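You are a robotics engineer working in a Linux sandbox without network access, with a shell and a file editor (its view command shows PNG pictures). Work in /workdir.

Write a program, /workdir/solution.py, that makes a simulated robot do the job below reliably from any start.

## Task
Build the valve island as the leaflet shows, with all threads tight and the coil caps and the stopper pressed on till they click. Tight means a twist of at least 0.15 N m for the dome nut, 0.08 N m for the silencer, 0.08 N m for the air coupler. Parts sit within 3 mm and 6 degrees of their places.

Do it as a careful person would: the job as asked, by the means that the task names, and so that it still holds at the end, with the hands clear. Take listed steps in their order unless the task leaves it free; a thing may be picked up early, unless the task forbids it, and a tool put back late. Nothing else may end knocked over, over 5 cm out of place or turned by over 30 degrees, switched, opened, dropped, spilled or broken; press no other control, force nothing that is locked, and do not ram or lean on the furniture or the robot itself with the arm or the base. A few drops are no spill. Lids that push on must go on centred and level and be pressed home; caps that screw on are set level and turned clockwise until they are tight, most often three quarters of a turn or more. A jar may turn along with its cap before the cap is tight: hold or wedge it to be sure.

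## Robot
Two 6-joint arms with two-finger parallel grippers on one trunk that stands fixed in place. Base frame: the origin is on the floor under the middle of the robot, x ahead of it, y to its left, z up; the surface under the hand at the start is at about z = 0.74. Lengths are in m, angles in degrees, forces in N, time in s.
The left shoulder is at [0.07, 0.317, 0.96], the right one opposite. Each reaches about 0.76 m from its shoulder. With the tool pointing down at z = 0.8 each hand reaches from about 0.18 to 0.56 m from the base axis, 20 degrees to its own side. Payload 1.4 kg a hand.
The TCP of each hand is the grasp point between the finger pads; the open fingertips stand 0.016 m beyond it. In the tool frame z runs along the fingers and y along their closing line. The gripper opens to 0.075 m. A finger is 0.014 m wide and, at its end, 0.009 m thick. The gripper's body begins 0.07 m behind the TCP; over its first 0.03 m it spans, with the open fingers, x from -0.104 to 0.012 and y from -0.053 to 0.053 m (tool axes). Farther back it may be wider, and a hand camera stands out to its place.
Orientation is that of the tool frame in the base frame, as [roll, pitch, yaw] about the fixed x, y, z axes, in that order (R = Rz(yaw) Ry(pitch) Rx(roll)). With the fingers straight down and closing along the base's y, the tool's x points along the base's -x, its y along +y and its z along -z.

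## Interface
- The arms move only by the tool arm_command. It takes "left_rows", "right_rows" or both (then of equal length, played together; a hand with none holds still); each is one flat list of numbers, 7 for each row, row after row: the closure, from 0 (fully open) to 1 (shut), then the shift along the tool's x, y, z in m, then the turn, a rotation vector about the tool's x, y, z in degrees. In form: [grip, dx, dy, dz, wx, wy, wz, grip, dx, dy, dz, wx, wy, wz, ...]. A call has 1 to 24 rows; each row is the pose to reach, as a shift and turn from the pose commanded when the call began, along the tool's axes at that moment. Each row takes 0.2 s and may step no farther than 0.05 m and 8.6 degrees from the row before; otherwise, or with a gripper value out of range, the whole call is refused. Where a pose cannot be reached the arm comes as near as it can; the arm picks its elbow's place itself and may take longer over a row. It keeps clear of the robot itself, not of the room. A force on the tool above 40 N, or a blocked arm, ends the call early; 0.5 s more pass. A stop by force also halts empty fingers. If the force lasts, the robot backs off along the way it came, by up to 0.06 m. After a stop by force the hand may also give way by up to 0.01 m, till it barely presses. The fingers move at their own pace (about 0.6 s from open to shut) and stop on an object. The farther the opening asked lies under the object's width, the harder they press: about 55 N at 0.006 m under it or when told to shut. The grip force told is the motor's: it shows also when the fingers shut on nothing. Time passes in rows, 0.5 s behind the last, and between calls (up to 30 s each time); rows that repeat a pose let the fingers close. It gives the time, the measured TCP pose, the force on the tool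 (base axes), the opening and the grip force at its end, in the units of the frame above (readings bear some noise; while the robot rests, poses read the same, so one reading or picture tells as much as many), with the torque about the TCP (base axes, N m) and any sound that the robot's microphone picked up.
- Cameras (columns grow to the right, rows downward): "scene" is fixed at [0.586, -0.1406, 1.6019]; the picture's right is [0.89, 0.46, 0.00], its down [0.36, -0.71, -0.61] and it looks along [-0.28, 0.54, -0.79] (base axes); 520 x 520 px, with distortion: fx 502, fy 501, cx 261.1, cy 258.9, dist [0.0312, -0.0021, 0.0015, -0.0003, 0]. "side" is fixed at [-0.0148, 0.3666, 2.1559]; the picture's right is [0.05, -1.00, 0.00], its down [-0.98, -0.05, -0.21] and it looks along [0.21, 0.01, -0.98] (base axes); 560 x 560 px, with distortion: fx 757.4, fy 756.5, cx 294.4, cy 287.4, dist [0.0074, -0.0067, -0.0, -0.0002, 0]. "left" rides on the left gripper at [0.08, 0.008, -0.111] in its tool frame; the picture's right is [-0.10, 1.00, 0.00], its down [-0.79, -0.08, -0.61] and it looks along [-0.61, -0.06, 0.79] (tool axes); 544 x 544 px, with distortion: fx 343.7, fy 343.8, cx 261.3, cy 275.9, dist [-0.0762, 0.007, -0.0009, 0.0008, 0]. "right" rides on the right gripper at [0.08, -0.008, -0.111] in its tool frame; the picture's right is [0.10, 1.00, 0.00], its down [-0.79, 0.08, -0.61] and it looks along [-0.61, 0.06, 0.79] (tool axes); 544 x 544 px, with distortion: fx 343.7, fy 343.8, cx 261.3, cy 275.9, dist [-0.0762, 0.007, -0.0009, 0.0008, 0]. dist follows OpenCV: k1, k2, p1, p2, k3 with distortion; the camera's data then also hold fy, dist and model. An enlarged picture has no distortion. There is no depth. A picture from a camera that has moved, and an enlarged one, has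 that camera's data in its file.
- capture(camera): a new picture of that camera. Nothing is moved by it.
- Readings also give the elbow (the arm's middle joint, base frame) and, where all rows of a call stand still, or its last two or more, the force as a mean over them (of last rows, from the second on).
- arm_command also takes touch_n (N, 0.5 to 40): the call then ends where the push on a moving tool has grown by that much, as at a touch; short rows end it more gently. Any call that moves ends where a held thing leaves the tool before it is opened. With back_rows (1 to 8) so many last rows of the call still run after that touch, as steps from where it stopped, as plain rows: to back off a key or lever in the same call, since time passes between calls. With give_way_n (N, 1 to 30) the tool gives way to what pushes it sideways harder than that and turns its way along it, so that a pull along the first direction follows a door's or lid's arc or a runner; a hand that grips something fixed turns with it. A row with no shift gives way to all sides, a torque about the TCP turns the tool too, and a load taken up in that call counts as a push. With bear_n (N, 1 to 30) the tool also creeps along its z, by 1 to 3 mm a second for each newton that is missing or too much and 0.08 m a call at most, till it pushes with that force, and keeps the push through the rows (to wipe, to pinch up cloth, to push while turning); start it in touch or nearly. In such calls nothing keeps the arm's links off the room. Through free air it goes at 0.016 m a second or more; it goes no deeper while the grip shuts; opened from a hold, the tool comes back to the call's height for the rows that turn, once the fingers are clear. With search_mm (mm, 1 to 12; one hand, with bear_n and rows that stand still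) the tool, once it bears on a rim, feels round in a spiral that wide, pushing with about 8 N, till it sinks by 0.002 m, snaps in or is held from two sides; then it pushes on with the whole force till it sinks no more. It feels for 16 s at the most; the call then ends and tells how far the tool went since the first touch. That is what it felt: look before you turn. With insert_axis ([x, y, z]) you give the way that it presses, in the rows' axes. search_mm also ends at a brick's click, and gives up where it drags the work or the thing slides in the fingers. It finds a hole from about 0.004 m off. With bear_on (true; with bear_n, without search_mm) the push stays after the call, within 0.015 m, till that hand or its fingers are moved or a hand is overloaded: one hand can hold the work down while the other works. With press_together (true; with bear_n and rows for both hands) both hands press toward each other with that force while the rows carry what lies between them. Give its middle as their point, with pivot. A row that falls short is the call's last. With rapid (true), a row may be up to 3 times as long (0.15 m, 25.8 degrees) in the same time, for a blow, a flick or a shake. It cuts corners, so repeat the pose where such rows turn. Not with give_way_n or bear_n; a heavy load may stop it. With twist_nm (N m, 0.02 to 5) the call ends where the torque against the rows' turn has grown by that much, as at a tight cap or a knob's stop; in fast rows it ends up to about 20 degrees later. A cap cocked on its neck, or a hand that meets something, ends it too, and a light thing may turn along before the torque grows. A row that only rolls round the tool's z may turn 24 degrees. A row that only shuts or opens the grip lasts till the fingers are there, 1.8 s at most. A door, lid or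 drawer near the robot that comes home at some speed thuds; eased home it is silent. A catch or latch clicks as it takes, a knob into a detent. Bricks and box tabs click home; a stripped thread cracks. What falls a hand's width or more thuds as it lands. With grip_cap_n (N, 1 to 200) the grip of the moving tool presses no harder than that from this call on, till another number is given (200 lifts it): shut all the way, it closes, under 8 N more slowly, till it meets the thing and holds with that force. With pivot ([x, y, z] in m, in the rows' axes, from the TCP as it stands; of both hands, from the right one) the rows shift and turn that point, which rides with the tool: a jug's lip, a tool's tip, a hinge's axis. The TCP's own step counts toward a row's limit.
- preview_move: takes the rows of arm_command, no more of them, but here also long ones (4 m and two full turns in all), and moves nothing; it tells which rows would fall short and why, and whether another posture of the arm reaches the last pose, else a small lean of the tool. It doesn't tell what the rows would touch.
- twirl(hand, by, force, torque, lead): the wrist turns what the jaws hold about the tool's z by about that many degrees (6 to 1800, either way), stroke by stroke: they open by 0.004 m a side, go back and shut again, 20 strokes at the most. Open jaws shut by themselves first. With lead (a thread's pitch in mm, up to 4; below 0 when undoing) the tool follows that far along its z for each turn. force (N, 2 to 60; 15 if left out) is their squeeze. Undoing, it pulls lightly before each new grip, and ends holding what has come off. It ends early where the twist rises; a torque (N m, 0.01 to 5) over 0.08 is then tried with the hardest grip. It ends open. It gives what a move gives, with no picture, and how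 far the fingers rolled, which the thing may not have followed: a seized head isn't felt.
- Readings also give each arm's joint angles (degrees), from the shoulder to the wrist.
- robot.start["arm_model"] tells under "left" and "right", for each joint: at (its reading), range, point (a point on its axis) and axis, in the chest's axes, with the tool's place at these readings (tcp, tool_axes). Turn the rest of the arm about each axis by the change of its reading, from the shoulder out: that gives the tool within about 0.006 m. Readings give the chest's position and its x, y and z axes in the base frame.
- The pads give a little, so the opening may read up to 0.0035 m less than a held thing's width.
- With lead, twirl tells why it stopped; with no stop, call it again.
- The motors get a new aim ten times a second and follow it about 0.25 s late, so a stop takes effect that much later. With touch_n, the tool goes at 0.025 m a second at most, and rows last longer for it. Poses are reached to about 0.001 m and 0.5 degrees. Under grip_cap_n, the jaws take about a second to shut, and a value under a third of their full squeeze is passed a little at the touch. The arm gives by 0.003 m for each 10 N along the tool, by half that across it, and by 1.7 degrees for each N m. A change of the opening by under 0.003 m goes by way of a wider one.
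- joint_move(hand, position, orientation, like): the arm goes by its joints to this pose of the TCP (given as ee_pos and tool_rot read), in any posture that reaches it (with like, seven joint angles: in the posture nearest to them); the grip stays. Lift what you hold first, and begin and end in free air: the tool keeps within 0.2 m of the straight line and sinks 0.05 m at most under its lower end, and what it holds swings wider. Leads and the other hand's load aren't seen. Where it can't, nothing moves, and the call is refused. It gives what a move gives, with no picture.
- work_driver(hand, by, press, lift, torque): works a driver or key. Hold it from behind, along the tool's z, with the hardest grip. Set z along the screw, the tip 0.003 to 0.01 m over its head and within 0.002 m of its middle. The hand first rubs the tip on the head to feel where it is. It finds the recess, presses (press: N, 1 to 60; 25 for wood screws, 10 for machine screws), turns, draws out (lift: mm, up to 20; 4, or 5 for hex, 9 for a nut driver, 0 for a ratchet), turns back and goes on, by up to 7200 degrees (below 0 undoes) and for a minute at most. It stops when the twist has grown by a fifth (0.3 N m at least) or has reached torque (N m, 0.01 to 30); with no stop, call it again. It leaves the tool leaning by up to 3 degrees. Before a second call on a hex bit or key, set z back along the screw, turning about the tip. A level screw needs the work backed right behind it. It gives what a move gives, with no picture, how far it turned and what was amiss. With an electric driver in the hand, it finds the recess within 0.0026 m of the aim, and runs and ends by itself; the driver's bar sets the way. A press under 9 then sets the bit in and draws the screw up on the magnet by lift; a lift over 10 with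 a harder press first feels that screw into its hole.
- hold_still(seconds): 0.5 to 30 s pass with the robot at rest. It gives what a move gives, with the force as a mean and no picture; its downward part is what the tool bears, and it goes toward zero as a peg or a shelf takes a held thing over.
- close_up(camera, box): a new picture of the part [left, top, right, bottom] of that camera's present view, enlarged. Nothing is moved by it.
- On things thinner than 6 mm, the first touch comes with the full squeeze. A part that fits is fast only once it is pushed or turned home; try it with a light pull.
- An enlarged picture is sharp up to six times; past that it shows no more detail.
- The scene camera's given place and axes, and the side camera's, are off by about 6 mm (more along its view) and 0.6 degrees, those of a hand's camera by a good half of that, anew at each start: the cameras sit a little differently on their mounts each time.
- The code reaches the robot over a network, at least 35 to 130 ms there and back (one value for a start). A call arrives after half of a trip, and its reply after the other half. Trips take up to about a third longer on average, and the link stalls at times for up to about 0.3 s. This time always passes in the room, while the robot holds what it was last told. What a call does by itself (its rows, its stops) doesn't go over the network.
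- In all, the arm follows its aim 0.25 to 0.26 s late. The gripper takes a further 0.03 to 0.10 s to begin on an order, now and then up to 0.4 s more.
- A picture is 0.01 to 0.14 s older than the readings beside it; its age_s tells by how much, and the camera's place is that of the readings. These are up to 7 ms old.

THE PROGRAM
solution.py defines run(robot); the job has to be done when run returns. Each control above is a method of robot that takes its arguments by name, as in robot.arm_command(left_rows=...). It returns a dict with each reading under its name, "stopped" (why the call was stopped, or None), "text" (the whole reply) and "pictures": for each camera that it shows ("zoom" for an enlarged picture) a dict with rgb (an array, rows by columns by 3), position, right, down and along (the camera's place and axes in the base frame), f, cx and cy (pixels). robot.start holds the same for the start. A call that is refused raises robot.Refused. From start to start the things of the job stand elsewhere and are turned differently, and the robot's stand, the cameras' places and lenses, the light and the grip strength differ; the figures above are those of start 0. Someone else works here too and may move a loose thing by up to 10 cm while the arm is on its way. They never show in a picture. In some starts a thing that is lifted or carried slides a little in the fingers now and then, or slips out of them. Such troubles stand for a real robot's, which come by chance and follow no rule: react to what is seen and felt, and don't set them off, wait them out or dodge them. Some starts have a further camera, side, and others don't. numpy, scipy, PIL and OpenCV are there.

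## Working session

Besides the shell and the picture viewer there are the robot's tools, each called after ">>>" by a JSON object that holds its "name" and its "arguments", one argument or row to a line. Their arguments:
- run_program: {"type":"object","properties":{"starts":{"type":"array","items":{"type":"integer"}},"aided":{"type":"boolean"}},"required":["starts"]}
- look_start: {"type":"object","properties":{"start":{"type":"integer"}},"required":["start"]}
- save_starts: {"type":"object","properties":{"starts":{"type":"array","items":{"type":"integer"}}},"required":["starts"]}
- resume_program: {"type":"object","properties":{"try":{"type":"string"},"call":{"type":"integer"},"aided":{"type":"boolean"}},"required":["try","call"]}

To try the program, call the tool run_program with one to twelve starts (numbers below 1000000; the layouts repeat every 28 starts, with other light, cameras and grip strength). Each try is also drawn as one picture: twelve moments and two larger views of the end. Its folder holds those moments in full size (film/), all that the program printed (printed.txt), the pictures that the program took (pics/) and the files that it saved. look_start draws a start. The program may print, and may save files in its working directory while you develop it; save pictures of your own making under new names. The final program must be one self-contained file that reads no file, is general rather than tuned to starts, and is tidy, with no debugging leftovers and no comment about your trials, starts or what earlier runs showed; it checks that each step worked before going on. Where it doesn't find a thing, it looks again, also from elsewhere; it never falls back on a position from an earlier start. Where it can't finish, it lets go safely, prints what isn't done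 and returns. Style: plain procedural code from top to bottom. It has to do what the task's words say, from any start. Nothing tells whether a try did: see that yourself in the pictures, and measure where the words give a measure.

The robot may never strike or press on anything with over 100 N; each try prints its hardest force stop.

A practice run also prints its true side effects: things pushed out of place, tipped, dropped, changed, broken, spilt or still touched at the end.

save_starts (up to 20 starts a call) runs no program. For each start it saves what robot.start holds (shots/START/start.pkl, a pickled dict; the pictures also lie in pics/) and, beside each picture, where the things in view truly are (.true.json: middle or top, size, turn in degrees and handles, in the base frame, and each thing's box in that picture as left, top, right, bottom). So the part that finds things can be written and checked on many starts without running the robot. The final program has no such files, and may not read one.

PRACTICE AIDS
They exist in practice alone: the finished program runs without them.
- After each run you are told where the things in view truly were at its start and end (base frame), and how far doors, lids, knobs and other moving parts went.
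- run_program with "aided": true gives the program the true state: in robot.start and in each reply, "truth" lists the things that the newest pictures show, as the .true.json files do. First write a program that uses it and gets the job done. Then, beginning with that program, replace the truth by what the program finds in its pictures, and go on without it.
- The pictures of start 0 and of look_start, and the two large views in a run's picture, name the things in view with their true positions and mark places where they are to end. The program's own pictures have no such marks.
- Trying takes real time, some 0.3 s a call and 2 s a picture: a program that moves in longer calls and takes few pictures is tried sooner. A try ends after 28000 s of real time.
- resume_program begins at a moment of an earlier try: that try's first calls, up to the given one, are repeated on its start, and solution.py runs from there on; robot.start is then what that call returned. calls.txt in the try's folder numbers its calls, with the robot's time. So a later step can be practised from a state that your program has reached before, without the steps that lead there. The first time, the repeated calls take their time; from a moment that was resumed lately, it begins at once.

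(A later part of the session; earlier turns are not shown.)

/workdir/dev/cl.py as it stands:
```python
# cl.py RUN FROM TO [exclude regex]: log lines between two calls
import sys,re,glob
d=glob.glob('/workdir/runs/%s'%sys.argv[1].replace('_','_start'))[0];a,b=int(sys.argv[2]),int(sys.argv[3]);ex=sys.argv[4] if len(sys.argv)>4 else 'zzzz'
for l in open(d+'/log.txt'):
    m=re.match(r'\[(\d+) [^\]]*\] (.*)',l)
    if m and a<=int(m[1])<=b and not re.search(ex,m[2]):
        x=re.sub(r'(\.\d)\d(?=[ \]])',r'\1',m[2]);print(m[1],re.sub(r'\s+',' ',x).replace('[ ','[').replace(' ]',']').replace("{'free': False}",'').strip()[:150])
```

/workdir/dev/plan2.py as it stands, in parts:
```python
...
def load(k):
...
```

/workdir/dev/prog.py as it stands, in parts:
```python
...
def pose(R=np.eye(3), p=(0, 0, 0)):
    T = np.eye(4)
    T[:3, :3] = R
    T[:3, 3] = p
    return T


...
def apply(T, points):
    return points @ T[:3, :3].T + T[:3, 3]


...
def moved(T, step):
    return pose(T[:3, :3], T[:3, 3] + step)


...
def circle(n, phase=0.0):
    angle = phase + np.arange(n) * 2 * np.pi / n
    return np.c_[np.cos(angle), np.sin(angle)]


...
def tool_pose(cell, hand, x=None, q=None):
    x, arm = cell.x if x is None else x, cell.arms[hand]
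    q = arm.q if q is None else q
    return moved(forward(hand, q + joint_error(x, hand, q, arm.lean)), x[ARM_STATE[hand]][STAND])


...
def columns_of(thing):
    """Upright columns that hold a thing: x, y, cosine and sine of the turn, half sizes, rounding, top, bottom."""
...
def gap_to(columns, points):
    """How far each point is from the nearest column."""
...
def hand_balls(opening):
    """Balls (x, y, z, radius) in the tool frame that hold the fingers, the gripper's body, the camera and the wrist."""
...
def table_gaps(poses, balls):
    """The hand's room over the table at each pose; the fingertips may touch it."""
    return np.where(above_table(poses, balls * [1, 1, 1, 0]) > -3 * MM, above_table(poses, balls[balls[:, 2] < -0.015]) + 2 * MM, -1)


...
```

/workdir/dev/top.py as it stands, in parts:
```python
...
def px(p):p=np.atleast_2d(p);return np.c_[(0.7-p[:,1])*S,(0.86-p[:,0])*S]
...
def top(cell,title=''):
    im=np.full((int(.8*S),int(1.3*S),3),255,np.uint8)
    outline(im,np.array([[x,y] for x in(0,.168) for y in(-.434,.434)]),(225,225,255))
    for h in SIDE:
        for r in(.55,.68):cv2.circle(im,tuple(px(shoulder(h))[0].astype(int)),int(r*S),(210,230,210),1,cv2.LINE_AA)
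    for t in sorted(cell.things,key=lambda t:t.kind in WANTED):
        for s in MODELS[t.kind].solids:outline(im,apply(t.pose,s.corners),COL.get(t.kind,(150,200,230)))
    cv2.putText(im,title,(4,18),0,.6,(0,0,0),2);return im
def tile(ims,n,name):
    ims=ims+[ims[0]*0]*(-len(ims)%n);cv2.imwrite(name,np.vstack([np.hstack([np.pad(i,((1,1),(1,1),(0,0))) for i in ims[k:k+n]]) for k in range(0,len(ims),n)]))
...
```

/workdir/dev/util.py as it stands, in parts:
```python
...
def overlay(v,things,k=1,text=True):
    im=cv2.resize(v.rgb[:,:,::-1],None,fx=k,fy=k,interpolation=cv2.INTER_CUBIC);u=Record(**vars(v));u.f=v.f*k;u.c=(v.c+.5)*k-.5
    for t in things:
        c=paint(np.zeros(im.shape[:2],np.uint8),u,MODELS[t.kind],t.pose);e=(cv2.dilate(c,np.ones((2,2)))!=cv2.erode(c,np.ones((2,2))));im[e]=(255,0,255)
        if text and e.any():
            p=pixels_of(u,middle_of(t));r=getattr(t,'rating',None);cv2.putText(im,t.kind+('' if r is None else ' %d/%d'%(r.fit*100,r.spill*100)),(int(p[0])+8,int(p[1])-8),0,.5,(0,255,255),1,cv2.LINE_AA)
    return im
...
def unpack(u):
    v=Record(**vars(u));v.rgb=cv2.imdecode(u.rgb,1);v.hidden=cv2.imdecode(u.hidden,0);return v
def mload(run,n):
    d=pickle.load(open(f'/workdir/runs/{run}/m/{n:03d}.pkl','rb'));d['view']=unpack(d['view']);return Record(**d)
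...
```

View /workdir/dev/top.png

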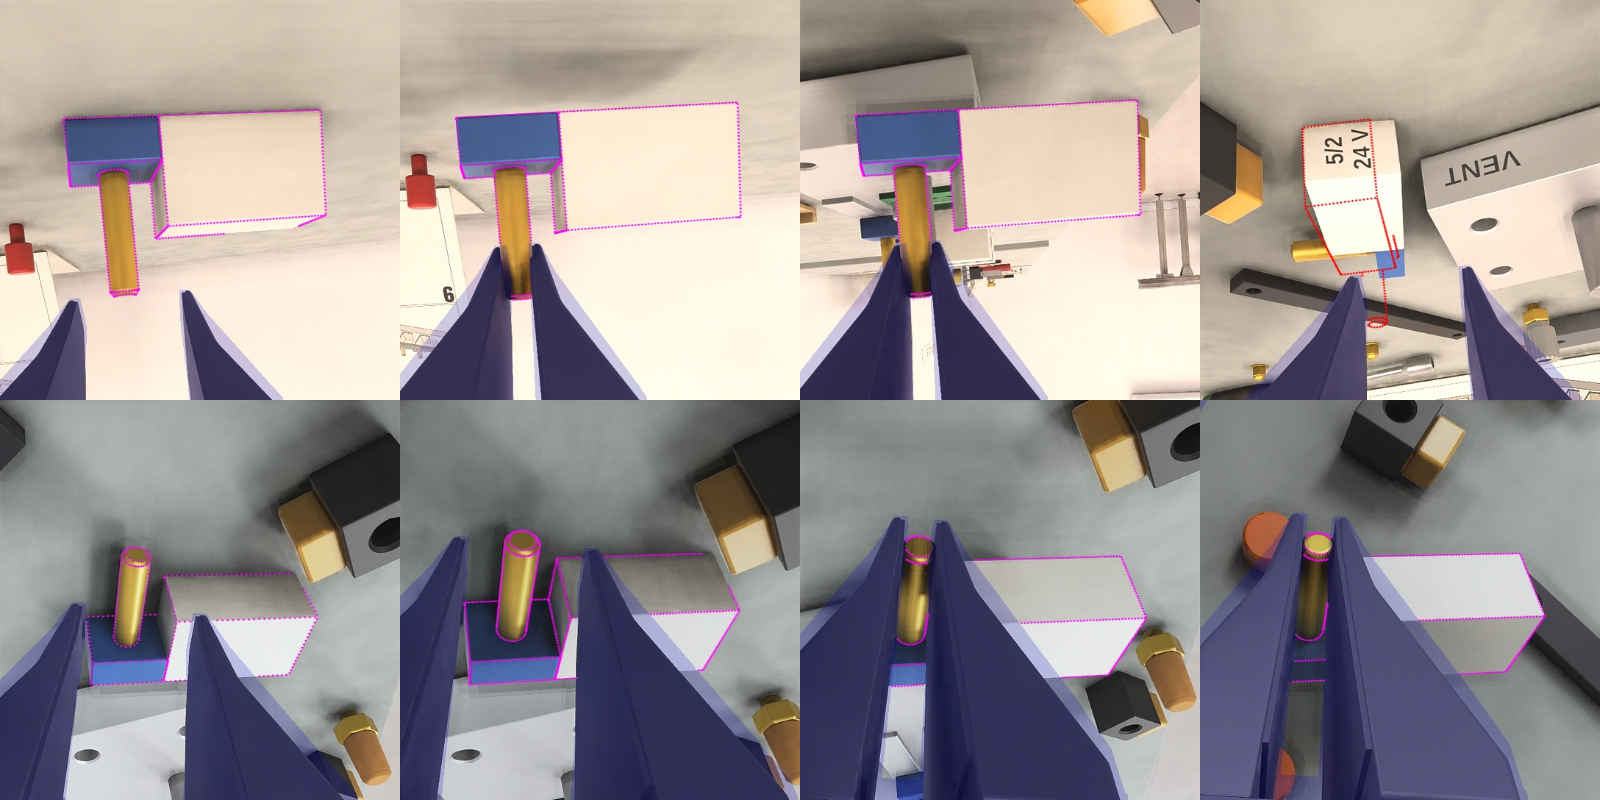

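```bash
cd /workdir; cat > dev/t.py <<'E'
from top import *
d=mload('032_start82',116);c=d.cell;T=tool_pose(c,'left');print(T,c.arms['left'].q/DEG)
B=hand_balls(.008)
for dz in (0,-.022):
    U=moved(T,UP*dz)
    for t in c.things:
        g=gap_to(columns_of(t),apply(U,B[:,:3]))-B[:,3]
        if g.min()<.03:print(dz,t.kind,t.pose[:3,3]*1000,g.min()*1000,B[g.argmin()]*1000)
    g=gap_to(FIXED_COLUMNS,apply(U,B[:,:3]))-B[:,3];print('fixed',g.min()*1000,B[g.argmin()]*1000,'table',table_gaps(U[None],B)*1000)
    z=apply(U,B[:,:3])[:,2]-B[:,3]-TABLE;k=np.argsort(z)[:400];print([(np.round(B[i]*1000),round(z[i]*1000)) for i in k if B[i,2]<-.03][:3])
im=top(c)
for p in apply(T,B[:,:3]):cv2.circle(im,tuple(px(p)[0].astype(int)),1,(0,0,255),-1)
cv2.imwrite('dev/top.png',cv2.resize(im,None,fx=2,fy=2))
E
time OMP_NUM_THREADS=1 python dev/t.py; ls runs/032_start82/film; grep -A14 "^321 " runs/032_start82/texts.txt | cut -c1-250
```

```text
[[-0.48 -0.61  0.64  0.34]
 [-0.36  0.79  0.49  0.01]
 [-0.8   0.01 -0.6   0.81]
 [ 0.    0.    0.    1.  ]] [-61.6  44.9  89.1  59.1  53.1 104.8]
0 valve [320.55  41.62 766.21] 0.521338866693685 [ 7.   -5.16 12.5   0.18]
fixed 17.172430842991155 [  88.   10. -130.   21.] table [60.81]
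[(array([  88.,  -10., -130.,   21.]), 59), (array([  88.,   10., -130.,   21.]), 59), (array([  72.,  -10., -130.,   21.]), 72)]
-0.022 manifold [463.99  98.19 740.  ] 11.681164897650586 [ 7. -5. 16.  0.]
-0.022 coil [262.25  26.   739.93] 29.606760952994726 [  7.    16.14 -13.     1.45]
-0.022 coil [223.83 -46.58 739.89] 10.97958980257931 [  88.   10. -130.   21.]
-0.022 cap [ 203.74 -104.67  739.94] 23.871981498676437 [  88.  -10. -130.   21.]
-0.022 valve [320.55  41.62 766.21] -3.717648710563237 [ 7. -9. 16.  0.]
fixed 17.172430842991155 [  88.   10. -130.   21.] table [38.81]
[(array([  88.,  -10., -130.,   21.]), 37), (array([  88.,   10., -130.,   21.]), 37), (array([  72.,  -10., -130.,   21.]), 50)]
00_0s.png
01_40s.png
02_85s.png
03_155s.png
04_246s.png
05_366s.png
06_477s.png
07_709s.png
08_1062s.png
09_1314s.png
10_1543s.png
11_1761s.png
321 arm_command {'left_rows': 7} 
 clock: 740.1
left_ee_pos: [0.3409, 0.0092, 0.8124]
left_tool_rot: [177.5, 53.8, -145.1]
left_ft_force: [-2.8, -0.7, 11.3]
left_moment: [0.11, 0.05, 0.06]
left_gripper_width: 0.0079
left_gripper_force: 46.2
left_joint angles: [61.4, 45.0, 0.0, 89.1, 58.3, 142.9, 103.6]
left_elbow: [0.1613, 0.1186, 1.1466]
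right_ee_pos: [0.0338, -0.5459, 1.0115]
right_tool_rot: [179.9, 11.3, 84.6]
right_ft_force: [1.0, 1.5, -0.4]
right_moment: [0.01, 0.0, 0.01]
right_gripper_width: 0.0751
real	0m4.091s
user	0m3.896s
sys	0m0.151s
```

View /workdir/dev/top.png

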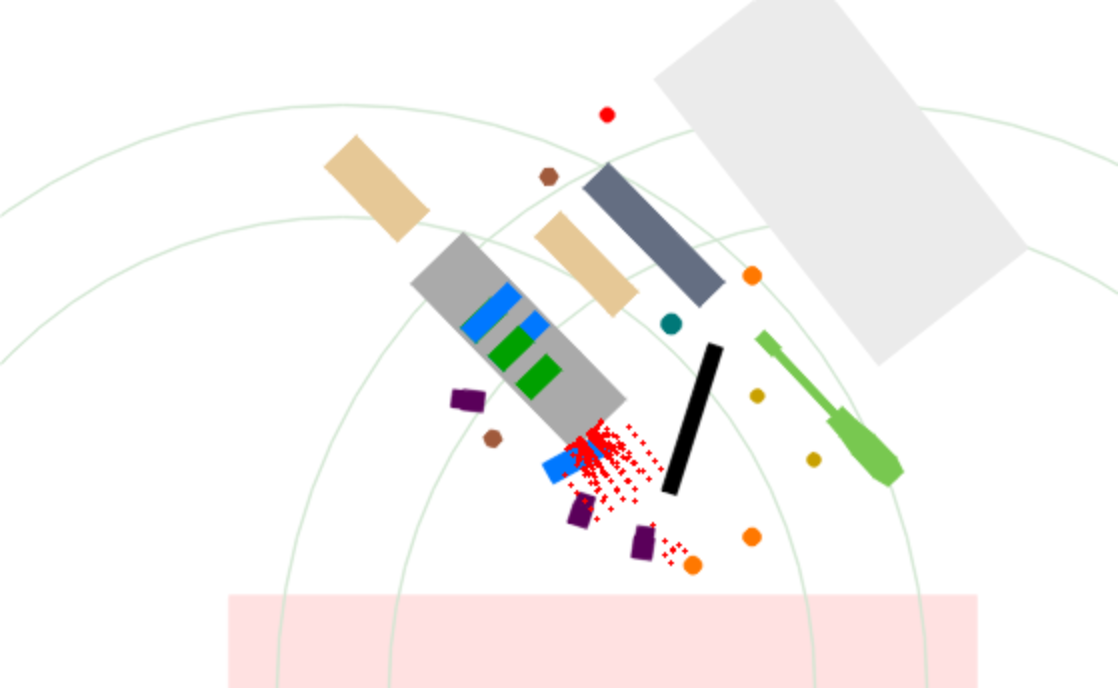

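```bash
cd /workdir; grep -n "nut \[7" runs/032_start70/log.txt | cut -c1-220 | head -12; python dev/cl.py 032_70 176 290 'drive|seat ' | cut -c1-190 | head -n 50
```

```text
233:[203 337/558/78] STOCK 2 None gone ['cap [ 394. -457.   -0.] up [0. 0. 1.]', 'nut [726.   6.  -0.] up [0. 0. 1.]', 'nut [ 564. -183.    7.] up [0.   0.97 0.24]'] new ['valve [611. 294.  -0.] up [-0. -0.  1.]', 'cap [
241:[215 358/606/87] STOCK 4 None gone ['nut [726.   6.  -0.] up [0. 0. 1.]', 'nut [ 568. -177.   -0.] up [0. 0. 1.]'] new ['valve [676. 325.  -0.] up [-0.  0.  1.]', 'nut [726.   6.  -0.] up [0. 0. 1.]', 'nut [ 564. -18
274:[238 402/685/97] WORK push nut [726.   6.  -0.] up [0. 0. 1.]
296:[265 463/821/123] STOCK 5 None gone ['nut [ 564. -183.    7.] up [-0.    0.97  0.24]'] new ['nut [728.  -5.  -0.] up [0. 0. 1.]', 'nut [ 568. -177.   -0.] up [0. 0. 1.]'] missing {}
297:[265 463/822/123] PUSHED True ['nut [728.  -5.  -0.] up [0. 0. 1.]', 'nut [ 568. -177.   -0.] up [0. 0. 1.]']
298:[265 463/829/125] WORK push nut [728.  -5.  -0.] up [0. 0. 1.]
322:[296 537/953/151] STOCK 6 None gone ['nut [ 568. -177.   -0.] up [0. 0. 1.]'] new ['nut [732. -15.  -0.] up [0. 0. 1.]', 'nut [ 568. -177.   -0.] up [0. 0. 1.]'] missing {}
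323:[296 537/954/151] PUSHED True ['nut [732. -15.  -0.] up [0. 0. 1.]', 'nut [ 568. -177.   -0.] up [0. 0. 1.]']
324:[296 537/960/153] WORK push nut [732. -15.  -0.] up [0. 0. 1.]
348:[327 612/1088/181] STOCK 7 None gone ['nut [ 568. -177.   -0.] up [0. 0. 1.]'] new ['nut [741. -18.  -0.] up [0. 0. 1.]', 'nut [ 568. -177.   -0.] up [0. 0. 1.]'] missing {}
349:[327 612/1090/181] PUSHED True ['nut [741. -18.  -0.] up [0. 0. 1.]', 'nut [ 568. -177.   -0.] up [0. 0. 1.]']
350:[327 612/1094/183] WORK push nut [741. -18.  -0.] up [0. 0. 1.]
177 shut valve from 32.4 to 7.7 (8.7) site in tool [-3.6 -0.0 7.3]
179 measure 85 valve FAIL q 0.1 sup 56 strain -1.0 moved [0. 0. 0.] [0. 0. 0.]
179 measure 86 valve OK q 0.6 sup 79 strain 15.3 moved [-1.1 6.0 -0.1] [1.0 0.9 -2.0]
179 release cost 2.8 [634. 288.] lean 0 up 1.0
181 measure 87 valve OK q 0.7 sup 144 strain 2.7 moved [-0.0 -0.5 0.1] [-0.4 -0.2 -0.3]
184 WORK valve [46. -12.]
184 plan valve left cost 2.0 w 22 tilt 35 valve [636. 288. 0.] up [0. 0. 1.]
186 measure 88 valve OK q 0.8 sup 165 strain 4.9 moved [-0.6 -1.3 -2.2] [-0.1 0.2 -0.7]
188 measure 89 valve OK q 0.7 sup 286 strain 2.5 moved [0.7 -0.3 -0.8] [-0.1 0.0 -0.1]
190 shut valve from 45.9 to 20.9 (22.0) site in tool [1.4 0.5 11.6]
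192 measure 90 valve OK q 0.8 sup 202 strain 0.4 moved [-0.0 0.1 0.3] [-0.1 0.3 -0.0]
193 STOP arm_command stopped in row 8 (left hand): the held thing left the tool; the commanded pose is now the measured one
193 RECOVER
203 STOCK 2 None gone ['cap [394. -457. -0.] up [0. 0. 1.]', 'nut [726. 6. -0.] up [0. 0. 1.]', 'nut [564. -183. 7.] up [0. 0.9 0.2]'] new ['valve [611. 2
203 WORK valve [46. -12.]
203 plan valve left cost 4.9 w 22 tilt 35 valve [611. 294. -0.] up [-0. -0. 1.]
206 measure 91 valve FAIL q 0.2 sup 79 strain -1.0 moved [0. 0. 0.] [0. 0. 0.]
207 STOCK 3 left gone [] new [] missing {'valve': 1}
207 WORK valve [46. -12.]
215 STOCK 4 None gone ['nut [726. 6. -0.] up [0. 0. 1.]', 'nut [568. -177. -0.] up [0. 0. 1.]'] new ['valve [676. 325. -0.] up [-0. 0. 1.]', 'nut [726. 6.
215 plan valve left cost 6.4 w 22 tilt 35 valve [676. 325. -0.] up [-0. 0. 1.]
218 measure 92 valve OK q 0.8 sup 163 strain 2.4 moved [-2.2 0.5 -1.4] [-0.0 0.3 0.1]
220 measure 93 valve OK q 0.8 sup 293 strain 0.4 moved [0.3 -0.1 -0.0] [-0.0 0.0 -0.0]
223 shut valve from 45.7 to 21.1 (22.0) site in tool [-1.6 0.1 10.8]
225 measure 94 valve OK q 0.8 sup 207 strain 0.3 moved [-0.0 -0.3 -0.2] [-0.3 0.1 -0.1]
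227 measure 95 work OK q 0.6 sup 710 strain 5.9 moved [0.4 1.0 2.1] [0.2 -0.3 -0.1]
228 measure 96 work OK q 0.7 sup 577 strain 16.3 moved [-0.1 -0.3 0.3] [0.0 -0.0 0.1]
228 measure 97 valve OK q 0.8 sup 193 strain 0.1 moved [0.0 -0.0 0.0] [0.0 -0.0 -0.0]
230 measure 98 work OK q 0.6 sup 575 strain 7.8 moved [0.8 0.5 1.7] [0.1 -0.1 0.0]
230 measure 99 valve OK q 0.7 sup 190 strain 0.1 moved [-0.0 0.0 -0.0] [0.0 0.0 0.0]
232 measure 100 work OK q 0.6 sup 662 strain 2.8 moved [0.8 -0.5 0.4] [-0.0 -0.0 0.1]
232 measure 101 valve OK q 0.7 sup 191 strain 0.0 moved [0.0 0.0 -0.0] [0.0 -0.0 -0.]
232 ENTERED valve tries 1 off [0.1 0.4 5.7] [-0.0 0.0 -0.2] F [0.4 -0.8 -0.4] M [0.0 0.0 0.0] w 21.1
237 measure 102 work OK q 0.7 sup 579 strain 3.2 moved [1.2 1.1 1.1] [0.1 -0.1 -0.4]
238 measure 103 valve OK q 0.8 sup 161 strain 0.2 moved [-0.0 0.3 -0.2] [0.3 0.1 0.3]
238 CHECK valve [-0.0 0.1 -0.1] [0.2 0.0 0.3] manifold [-5.5 -15.9 0.3]
238 DONE valve
238 WORK push nut [726. 6. -0.] up [0. 0. 1.]
238 plan push left cost 33.1 [-6. -45. 0.] bar x-68 pick 0.3
240 measure 104 bar OK q 0.7 sup 176 strain 9.9 moved [2.1 2. -4.5] [-0.2 0.5 0.3]
242 measure 105 bar OK q 0.6 sup 163 strain 2.2 moved [1.2 -1.0 0.4] [0.0 -0.1 -0.1]
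244 shut bar from 28.2 to 15.1 (16.0) site in tool [1.8 0.1 16.2]
246 measure 106 bar OK q 0.6 sup 102 strain 0.7 moved [-0.5 -0.4 0.4] [0.0 -0.1 -0.2]
246 SWEEP cost 23.3 [-4. -30. 0.] tilt 42 slope 6
249 measure 107 work OK q 0.6 sup 157 strain 6.4 moved [-1.8 1.5 -3.3] [0.1 0.3 0.0]
252 release cost 0.8 [609. 200.] lean 0 up 1.0
254 measure 108 bar OK q 0.6 sup 105 strain 0.3 moved [-0.4 0.1 -0.0] [-0.0 0.1 0.0]
265 STOCK 5 None gone ['nut [564. -183. 7.] up [-0. 0.9 0.2]'] new ['nut [728. -5. -0.] up [0. 0. 1.]', 'nut [568. -177. -0.] up [0. 0. 1.]'] missing {}
265 PUSHED True ['nut [728. -5. -0.] up [0. 0. 1.]', 'nut [568. -177. -0.] up [0. 0. 1.]']
265 WORK push nut [728. -5. -0.] up [0. 0. 1.]
```

```bash
cd /workdir; python dev/cl.py 032_66 50 200 'xxxx' | cut -c1-170 | grep -v "measure.*work OK" | sed -n '1,28p;62,110p'
```

```text
55 STOCK 1 None gone [] new 22 missing {'cap': 1}
57 drive right 25 err [-2.9 16.0 16.5] dq [1.2 -2.1 1.2 -0.6 1.7 -0.9] F [-3.6 -0.2 -0.7] Mz 0.0 w 75.1 z 172.8
58 STOCK 2 right gone [] new ['cap [706. -143. 0.] up [0.1 -0.1 0.9]'] missing {}
58 OPENED
58 WORK gasket [-46. -12.]
58 plan gasket left cost 4.8 w 48 tilt 12 gasket [451. 280. -0.] up [-0. 0. 1.]
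59 drive right 22 err [2.9 -6.4 -6.7] dq [0.4 2.1 -0.4 -0.7 0.4 -0.7] F [-1.1 -1.7 0.9] Mz -0.0 w 75.1 z 262.5
60 drive left 22 err [-1.3 -1.9 -0.5] dq [-0.2 0. 0.1 0.0 -0.3 -0.2] F [0.5 -0.6 0.5] Mz -0.0 w 71.9 z 51.2
61 measure 19 gasket OK q 0.8 sup 158 strain 1.2 moved [-0.9 3.1 -0.5] [0.1 0.1 -0.0]
62 drive left 6 err [-0.7 -1.0 0.2] dq [-0.1 -0.0 0.0 0.1 -0.0 -0.0] F [0.4 -0.9 0.5] Mz 0.0 w 71.9 z 29.0
63 measure 20 gasket OK q 0.8 sup 321 strain 0.7 moved [-0.5 0.1 -0.2] [0.0 0.1 0.0]
64 drive left 5 err [1.2 -0.6 3.] dq [-0.1 -0.2 -0.3 0.5 0.1 -0.0] F [0.4 -0.3 4.3] Mz 0.0 w 71.8 z 16.9
65 shut gasket from 71.8 to 47.7 (48.0) site in tool [2.8 0.0 15.1]
66 drive left 4 err [0.8 0.1 0.1] dq [0.0 0.1 -0.3 0.2 0.0 0.0] F [0.9 -0.4 -1.3] Mz 0.0 w 47.7 z 51.7
67 measure 21 gasket OK q 0.7 sup 189 strain 0.4 moved [-0.0 0.0 -0.3] [-0.0 -0.0 0.0]
68 STOP arm_command stopped in row 13 (left hand): the held thing left the tool; the commanded pose is now the measured one
68 MISHAP RuntimeError('stopped in row 13 (left hand): the held thing left the tool; the commanded pose is now the measured one') in ['fetch', 'enter', '
68 RECOVER
68 release cost 0.3 [435. 237.] lean 0 up 1.0
69 drive left 16 err [-0.9 -1.0 4.9] dq [0.0 -0.8 0.0 0.7 -0.4 -0.0] F [-0.1 -0.5 0.6] Mz -0.0 w 0.1 z 41.9
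70 measure 22 gasket FAIL q 0.0 sup 0 strain -1.0 moved [0. 0. 0.] [0. 0. 0.]
70 measure 23 gasket FAIL q 0.0 sup 0 strain -1.0 moved [0. 0. 0.] [0. 0. 0.]
70 measure 24 gasket FAIL q 0.0 sup 0 strain -1.0 moved [0. 0. 0.] [0. 0. 0.]
70 MISHAP RuntimeError('the gasket is not in the fingers as it was') in ['free_hands', 'put_aside', 'find_in_hand']
70 RECOVER
72 drive left 4 err [-0.0 -0.0 -0.1] dq [0.0 -0.0 0.1 -0.1 -0.0 0.0] F [0.7 0.6 0.] Mz 0.0 w 9.9 z 75.8
73 drive left 16 err [-1.4 -1.0 3.9] dq [0.2 0.1 -1. 1.1 0.3 0.3] F [0.2 -0.7 -1.7] Mz 0.0 w 9.9 z 274.6 T
81 STOCK 3 None gone ['cap [706. -143. 0.] up [0.1 -0.1 0.9]'] new ['gasket [382. -41. 26.] up [0.3 -0.0 0.9]', 'cap [699. -134. 9.] up [-0.0 0.9 -0.1]']
119 drive right 4 err [-0.6 -0.6 -0.7] dq [0.0 0.1 0.0 0.0 -0.0 -0.0] F [-0.1 -0.2 -1.4] Mz 0.0 w 47.6 z 51.4
120 measure 35 gasket OK q 0.7 sup 200 strain 0.3 moved [0.4 -0. 0.1] [0.0 -0.3 0.0]
121 drive right 15 err [-1.7 0.0 0.8] dq [0.1 -0.2 0.2 0.1 0.1 -0.2] F [1. -1. 0.7] Mz 0.0 w 47.6 z 75.9
123 measure 38 gasket OK q 0.7 sup 237 strain 0.2 moved [0.0 0.0 -0.0] [0.0 0.1 0.0]
123 seat off [-2.3 -1.6 34.9] [-0.2 2.4 -0.2] F [1. -1. 0.7] M [0. 0.0 0.] w 47.6
124 drive right 5 err [-0.5 0.0 -0.5] dq [0.0 0.0 0.1 -0.0 0.0 -0.0] F [0.1 0.3 1.] Mz 0.0 w 47.6 z 61.4
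125 measure 40 gasket OK q 0.7 sup 242 strain 0.0 moved [-0.0 0. 0.] [-0.0 -0.0 -0.0]
125 seat off [-0.3 -0.2 21.2] [0.0 1.0 -0.0] F [0.1 0.3 1.] M [-0.0 0.0 0.0] w 47.6
126 drive right 5 err [-0.0 0.5 2.8] dq [0.1 -0.2 -0.1 0.3 -0.3 -0.2] F [-0.8 -0.6 0.8] Mz -0.0 w 47.6 z 49.8
127 measure 42 gasket OK q 0.7 sup 257 strain 0.1 moved [-0.0 -0.0 0.0] [-0.0 -0.0 0.0]
127 seat off [0.2 0.4 9.0] [0.2 -0.2 -0.0] F [-0.8 -0.6 0.8] M [-0.0 0.0 -0.0] w 47.6
128 drive right 3 err [0.7 0.0 -1.0] dq [-0.0 0.1 0.0 -0.3 -0.0 -0.0] F [0.2 0.2 -1.3] Mz -0.0 w 47.6 z 61.9
129 drive right 7 err [-0.6 -1.0 -0.4] dq [-0.0 -0.0 0.1 -0.0 -0. -0.1] F [-0.3 -0.6 1.1] Mz 0.0 w 47.6 z 60.5
130 measure 44 gasket OK q 0.7 sup 237 strain 0.0 moved [-0.0 0. 0.0] [-0.0 0.0 -0.0]
130 seat off [-1.0 -0.6 20.3] [-0. 0.9 -0.1] F [-0.3 -0.6 1.1] M [0. 0.0 0.0] w 47.6
131 drive right 5 err [-0.1 0.0 1.6] dq [0.0 -0.3 0.1 -0.0 0.0 0.0] F [-0.2 0.4 0.6] Mz 0.0 w 47.6 z 48.5
132 measure 46 gasket OK q 0.7 sup 261 strain 0.0 moved [-0. -0.0 0.0] [-0.0 -0.0 0.]
132 seat off [0.1 0.5 8.4] [0.3 0.1 0.0] F [-0.2 0.4 0.6] M [-0.0 0.0 0.0] w 47.6
132 ENTERED gasket tries 2 off [0.0 0.4 8.3] [0.3 0.1 0.0] F [-0.2 0.4 0.6] M [-0.0 0.0 0.0] w 47.6
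133 drive right 6  err [-0.6 0.1 -0.1] dq [0.0 0.0 -0.0 0.1 0.0 -0.0] F [-1.1 -1.4 4.8] Mz 0.0 w 47.6 z 40.8 T
134 drive right 4  err [0.0 -0.4 -0.5] dq [-0.0 0.0 0.0 -0.0 0.0 -0.0] F [-0.9 -0.3 1.9] Mz 0.0 w 47.6 z 40.4
136 drive right 4 err [2.4 2.7 -8.2] dq [0.0 1.9 -1.2 -0.3 0.0 -0.0] F [-0.6 -0.8 -1.4] Mz 0.0 w 58.5 z 57.0
138 measure 48 gasket OK q 0.8 sup 161 strain 0.6 moved [0.2 0.7 -0.3] [-0.2 -0.3 -0.1]
138 CHECK gasket [-0.1 -0.6 -0.1] [0.2 0.3 -0.1] manifold [5.3 23.1 -0.6]
138 DONE gasket
138 WORK gasket [0. -12.]
138 plan gasket right cost 6.5 w 48 tilt 12 gasket [188. 47. -0.] up [0. -0. 1.]
140 drive right 28 err [0.0 2.7 2.1] dq [0.3 -0.2 -0.3 0.0 -0.1 -0.2] F [0. 0.3 0.6] Mz -0.0 w 71.6 z 53.0
141 measure 49 gasket FAIL q 0.0 sup 0 strain 0.0 moved [0. 0. 0.] [0. 0. 0.]
142 STOCK 5 right gone [] new [] missing {'gasket': 1}
142 WORK gasket [0. -12.]
142 plan gasket right cost 7.8 w 48 tilt 12 gasket [228. 49. -0.] up [-0. 0. 1.]
143 drive right 18 err [0.3 -0.1 -0.1] dq [-0.1 0.1 -0.1 0.2 0.1 -0.3] F [-1. 0.5 1.1] Mz 0.0 w 71.6 z 51.6
144 measure 50 gasket OK q 0.8 sup 130 strain 3.4 moved [-3.3 1. 1.1] [0.1 0.1 0.2]
145 drive right 6 err [0.1 0.2 -0.8] dq [-0.0 0.2 -0.1 -0.0 0.0 0.1] F [0.7 0.6 0.1] Mz -0.0 w 71.6 z 28.2
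146 measure 51 gasket OK q 0.7 sup 364 strain 1.7 moved [-0.4 -0.5 0.2] [-0.0 0.1 0.0]
147 drive right 5 err [0.2 0.2 5.5] dq [-0.1 -0.7 -0.2 1.0 0.2 0.0] F [0.8 -1.2 4.8] Mz 0.0 w 71.6 z 19.6
148 shut gasket from 71.6 to 47.3 (48.0) site in tool [-2.1 -0.3 17.9]
149 drive right 4 err [-0.4 -0.7 -1.6] dq [0.0 0.1 0.1 -0.2 -0.1 0.0] F [0.2 -0.5 -2.1] Mz 0.0 w 47.3 z 52.2
150 measure 52 gasket FAIL q 0.0 sup 8 strain -1.0 moved [0. 0. 0.] [0. 0. 0.]
150 measure 53 gasket OK q 0.7 sup 100 strain 12.1 moved [5.9 0.0 -0.2] [0.6 -0.8 0.9]
151 drive right 14 err [-0.7 1.4 0.5] dq [0.1 -0.0 -0.0 0.0 0.1 0.0] F [0.3 -0.4 1.4] Mz 0.0 w 47.3 z 77.8
153 measure 56 gasket OK q 0.7 sup 238 strain 1.0 moved [0.0 -0.0 -0.2] [0.3 0.6 0.1]
153 seat off [-1.8 3.5 35.8] [1.6 3.6 -0.1] F [0.3 -0.4 1.4] M [0.0 0. 0.0] w 47.3
154 STOP arm_command stopped in row 7 (right hand): the held thing left the tool; the commanded pose is now the measured one
154 MISHAP RuntimeError('stopped in row 7 (right hand): the held thing left the tool; the commanded pose is now the measured one') in ['fetch', 'enter', '
154 RECOVER
155 drive right 4 err [-0.1 -0.8 -1.3] dq [-0.1 0.0 0.2 -0.2 0. 0.1] F [-0.1 0.4 -1.1] Mz -0.0 w 18.6 z 97.4
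155 release cost 1.6 [256. 33.] lean 0 up 1.0
```

```bash
cd /workdir; grep -E "STOCK|plan |WORK|PUSHED|SWEEP|MISHAP|release" runs/032_start66/log.txt | sed -n '18,200p' | sed -E 's/ +/ /g; s/\[([0-9]+) [0-9]+\/[0-9]+\/([0-9]+)\]/\1 c\2/' | grep -v "gone \[\] new \[\]" | cut -c1-210 | head -n 64
```

```text
142 c119 WORK gasket [ 0. -12.]
142 c122 plan gasket right cost 7.8 w 48 tilt 12 gasket [228. 49. -0.] up [-0. 0. 1.]
154 c126 MISHAP RuntimeError('stopped in row 7 (right hand): the held thing left the tool; the commanded pose is now the measured one') in ['fetch', 'enter', 'arrive', 'travel', 'drive']
155 c126 release cost 1.6 [256. 33.] lean 0 up 1.0
158 c130 MISHAP RuntimeError('the gasket is not in the fingers as it was') in ['free_hands', 'put_aside', 'find_in_hand']
170 c136 STOCK 6 None gone ['cap [ 699. -134. 10.] up [-0.02 0.99 -0.11]'] new ['gasket [190. 52. -0.] up [ 0. -0. 1.]', 'gasket [391. -61. 26.] up [ 0.26 -0.11 0.96]', 'cap [ 699. -134. 9.] up [-0.02 1. -0.09]
174 c138 WORK gasket [ 0. -12.]
174 c146 plan gasket right cost 7.6 w 48 tilt 16 gasket [391. -61. 26.] up [ 0.26 -0.11 0.96]
178 c154 WORK gasket [ 0. -12.]
178 c162 plan gasket right cost 10.0 w 48 tilt 12 gasket [190. 52. -0.] up [ 0. -0. 1.]
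182 c164 WORK gasket [ 0. -12.]
192 c171 STOCK 9 None gone ['cap [ 699. -134. 9.] up [-0.02 1. -0.09]'] new ['gasket [190. 52. -0.] up [ 0. -0. 1.]', 'gasket [389. -61. 24.] up [0. 0. 1.]', 'cap [ 699. -134. 8.] up [-0.03 1. -0.06]'] missing 
192 c200 plan gasket right cost 11.0 w 48 tilt 0 gasket [389. -61. 24.] up [0. 0. 1.]
219 c207 WORK gasket [ 46. -12.]
219 c210 plan gasket right cost 6.5 w 48 tilt 12 gasket [190. 52. -0.] up [ 0. -0. 1.]
223 c213 WORK gasket [ 46. -12.]
233 c220 STOCK 11 None gone ['cap [ 699. -134. 8.] up [-0.03 1. -0.06]'] new ['gasket [190. 52. -0.] up [ 0. -0. 1.]', 'cap [ 699. -134. 9.] up [-0.02 0.99 -0.1 ]'] missing {}
233 c223 plan gasket right cost 9.0 w 48 tilt 12 gasket [190. 52. -0.] up [ 0. -0. 1.]
237 c226 WORK gasket [ 46. -12.]
247 c233 STOCK 13 None gone ['cap [ 699. -134. 9.] up [-0.02 0.99 -0.1 ]'] new ['gasket [190. 52. -0.] up [ 0. -0. 1.]', 'cap [ 699. -134. 9.] up [-0.01 0.99 -0.1 ]'] missing {}
247 c245 plan gasket right cost 11.5 w 48 tilt 12 gasket [190. 52. -0.] up [ 0. -0. 1.]
251 c247 WORK gasket [ 46. -12.]
261 c255 STOCK 15 None gone ['cap [ 699. -134. 9.] up [-0.01 0.99 -0.1 ]'] new ['gasket [190. 52. -0.] up [ 0. -0. 1.]', 'cap [ 699. -142. 9.] up [0. 1. 0.]'] missing {}
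261 c293 plan gasket right cost 14.0 w 48 tilt 12 gasket [190. 52. -0.] up [ 0. -0. 1.]
265 c296 WORK gasket [ 46. -12.]
275 c303 STOCK 17 None gone ['cap [ 699. -142. 9.] up [0. 1. 0.]'] new ['gasket [190. 52. -0.] up [ 0. -0. 1.]', 'cap [ 699. -142. 9.] up [0. 1. 0.]'] missing {}
275 c331 plan gasket right cost 16.5 w 48 tilt 12 gasket [190. 52. -0.] up [ 0. -0. 1.]
279 c333 WORK gasket [ 46. -12.]
289 c339 STOCK 19 None gone ['cap [ 699. -142. 9.] up [0. 1. 0.]'] new ['gasket [190. 52. -0.] up [ 0. -0. 1.]', 'cap [ 707. -144. 9.] up [-0.01 1. 0.07]'] missing {}
289 c372 plan gasket right cost 19.0 w 48 tilt 12 gasket [190. 52. -0.] up [ 0. -0. 1.]
293 c375 WORK gasket [ 46. -12.]
303 c381 STOCK 21 None gone ['cap [ 707. -144. 9.] up [-0.01 1. 0.07]'] new ['gasket [190. 52. -0.] up [ 0. -0. 1.]', 'cap [ 699. -134. 9.] up [-0.02 0.99 -0.11]'] missing {}
303 c415 plan gasket right cost 21.5 w 48 tilt 12 gasket [190. 52. -0.] up [ 0. -0. 1.]
307 c418 WORK gasket [ 46. -12.]
317 c425 STOCK 23 None gone ['cap [ 699. -134. 9.] up [-0.02 0.99 -0.11]'] new ['gasket [190. 52. -0.] up [ 0. -0. 1.]', 'cap [ 706. -144. 8.] up [-0.02 1. 0.08]'] missing {}
317 c463 plan gasket right cost 24.0 w 48 tilt 12 gasket [190. 52. -0.] up [ 0. -0. 1.]
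317 c490 WORK push gasket [190. 52. -0.] up [ 0. -0. 1.]
317 c595 plan push left cost 17.8 [ 8. -29. 0.] bar x-20 pick 30.0
332 c630 release cost 2.3 [360. 230.] lean 0 up 1.0
337 c631 PUSHED True ['gasket [188. 53. 0.] up [0. 0. 1.]']
337 c631 WORK gasket [ 46. -12.]
337 c684 plan gasket right cost 22.8 w 48 tilt 12 gasket [188. 53. 0.] up [0. 0. 1.]
337 c715 WORK push gasket [188. 53. 0.] up [0. 0. 1.]
337 c851 plan push left cost 12.4 [ 8. 29. 0.] bar x-45 pick 0.7
350 c917 SWEEP cost 6.1 [ 8. 29. 0.] tilt 14 slope 33
355 c918 release cost 0.9 [360. 230.] lean 0 up 1.0
372 c929 STOCK 24 None gone ['cap [ 706. -144. 8.] up [-0.02 1. 0.08]'] new ['gasket [201. 76. -0.] up [-0. 0. 1.]', 'cap [ 717. -135. 9.] up [0. 1. 0.]'] missing {}
372 c930 PUSHED True ['gasket [201. 76. -0.] up [-0. 0. 1.]']
372 c930 WORK gasket [ 46. -12.]
372 c964 plan gasket right cost 15.0 w 48 tilt 12 gasket [201. 76. -0.] up [-0. 0. 1.]
376 c967 WORK gasket [ 46. -12.]
386 c973 STOCK 26 None gone [] new ['gasket [201. 76. -0.] up [-0. 0. 1.]'] missing {}
386 c1009 plan gasket right cost 17.5 w 48 tilt 12 gasket [201. 76. -0.] up [-0. 0. 1.]
390 c1013 WORK gasket [ 46. -12.]
400 c1018 STOCK 28 None gone [] new ['gasket [201. 76. -0.] up [-0. 0. 1.]'] missing {}
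400 c1052 plan gasket right cost 20.0 w 48 tilt 12 gasket [201. 76. -0.] up [-0. 0. 1.]
404 c1055 WORK gasket [ 46. -12.]
414 c1061 STOCK 30 None gone [] new ['gasket [201. 76. -0.] up [-0. 0. 1.]'] missing {}
414 c1099 plan gasket right cost 22.5 w 48 tilt 12 gasket [201. 76. -0.] up [-0. 0. 1.]
414 c1122 WORK push gasket [201. 76. -0.] up [-0. 0. 1.]
414 c1246 plan push left cost 14.4 [-18. 24. 0.] bar x-68 pick 0.1
426 c1311 SWEEP cost 8.5 [-15. 26. 0.] tilt 10 slope 10
427 c1311 MISHAP RuntimeError('stopped in row 7 (left hand): the held thing left the tool; the commanded pose is now the measured one') in ['sweep', 'travel', 'drive']
427 c1311 MISHAP RuntimeError('stopped in row 7 (left hand): the held thing left the tool; the commanded pose is now the measured one') in ['fetch', 'push_part', 'sweep', 'travel', 'drive']
```

```bash
cd /workdir; python dev/cl.py 032_66 219 237 'xxxx' | cut -c1-170;  python dev/cl.py 032_66 372 377 'xxxx' | cut -c1-170; cat > dev/t.py <<'E'
from top import *
import re
L=open('/workdir/runs/032_start66/log.txt').read()
N=[int(n) for n in re.findall(r'measure (\d+) gasket FAIL',L)];print(N)
ims=[]
for n in (49,N[-8],N[-6],N[-2]):
    ims.append(cv2.resize(cv2.imread(glob.glob('/workdir/runs/032_start66/m/%03d_*.jpg'%n)[0]),(450,450)))
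for n in (5,10,12,25):
    d=pickle.load(open(f'/workdir/runs/032_start66/stock{n:02d}.pkl','rb'));v=unpack(d['view']);im=overlay(v,d['cell'].things,1,False);im[v.hidden>0]=im[v.hidden>0]*.7+[60,0,0];ims.append(cv2.resize(im,(450,450)))
tile(ims,4,'/workdir/dev/top.png')
E
OMP_NUM_THREADS=1 python dev/t.py
```

```text
219 measure 77 gasket OK q 0.8 sup 164 strain 0.5 moved [0.1 0.5 -0.3] [-0.1 -0.2 -0.1]
219 CHECK gasket [-0.1 -0.5 -0.2] [0.2 0.2 -0.1] manifold [6.7 22.2 -0.8]
219 DONE gasket
219 WORK gasket [46. -12.]
219 plan gasket right cost 6.5 w 48 tilt 12 gasket [190. 52. -0.] up [0. -0. 1.]
221 drive right 28 err [3.7 0.7 1.1] dq [-0.3 0. -0.4 0.1 -0.2 0.1] F [0.2 0.4 0.9] Mz 0.0 w 71.5 z 51.5
222 measure 78 gasket FAIL q 0.0 sup 0 strain 0.0 moved [0. 0. 0.] [0. 0. 0.]
223 STOCK 10 right gone [] new [] missing {'gasket': 1}
223 WORK gasket [46. -12.]
225 drive right 25 err [0.5 5.2 1.7] dq [0.1 -0.9 0.4 0.7 -0.1 -0.] F [0.5 -1.9 0.4] Mz -0.0 w 71.5 z 271.2 T
233 STOCK 11 None gone ['cap [699. -134. 8.] up [-0.0 1. -0.0]'] new ['gasket [190. 52. -0.] up [0. -0. 1.]', 'cap [699. -134. 9.] up [-0.0 0.9 -0.1]'] mi
233 plan gasket right cost 9.0 w 48 tilt 12 gasket [190. 52. -0.] up [0. -0. 1.]
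235 drive right 30 err [-1.2 -0.6 1.] dq [0.1 -0.0 -0.0 0.3 0.0 0.2] F [-0.2 -0.6 0.7] Mz 0.0 w 71.5 z 52.1
236 measure 79 gasket FAIL q 0.0 sup 0 strain 0.0 moved [0. 0. 0.] [0. 0. 0.]
237 STOCK 12 right gone [] new [] missing {'gasket': 1}
237 WORK gasket [46. -12.]
372 STOCK 24 None gone ['cap [706. -144. 8.] up [-0.0 1. 0.0]'] new ['gasket [201. 76. -0.] up [-0. 0. 1.]', 'cap [717. -135. 9.] up [0. 1. 0.]'] missing 
372 PUSHED True ['gasket [201. 76. -0.] up [-0. 0. 1.]']
372 WORK gasket [46. -12.]
372 plan gasket right cost 15.0 w 48 tilt 12 gasket [201. 76. -0.] up [-0. 0. 1.]
374 drive right 32 err [-1.7 -8.0 -6.0] dq [-0.4 0.2 1.5 -0.5 -0.0 0.3] F [0.3 -0.2 0.8] Mz 0.0 w 66.1 z 44.6
375 measure 98 gasket FAIL q 0.1 sup 21 strain -1.0 moved [0. 0. 0.] [0. 0. 0.]
376 STOCK 25 right gone [] new [] missing {'gasket': 1}
376 WORK gasket [46. -12.]
[22, 23, 24, 49, 52, 57, 58, 59, 62, 63, 78, 79, 80, 81, 82, 83, 84, 98, 99, 100, 112, 113]
```

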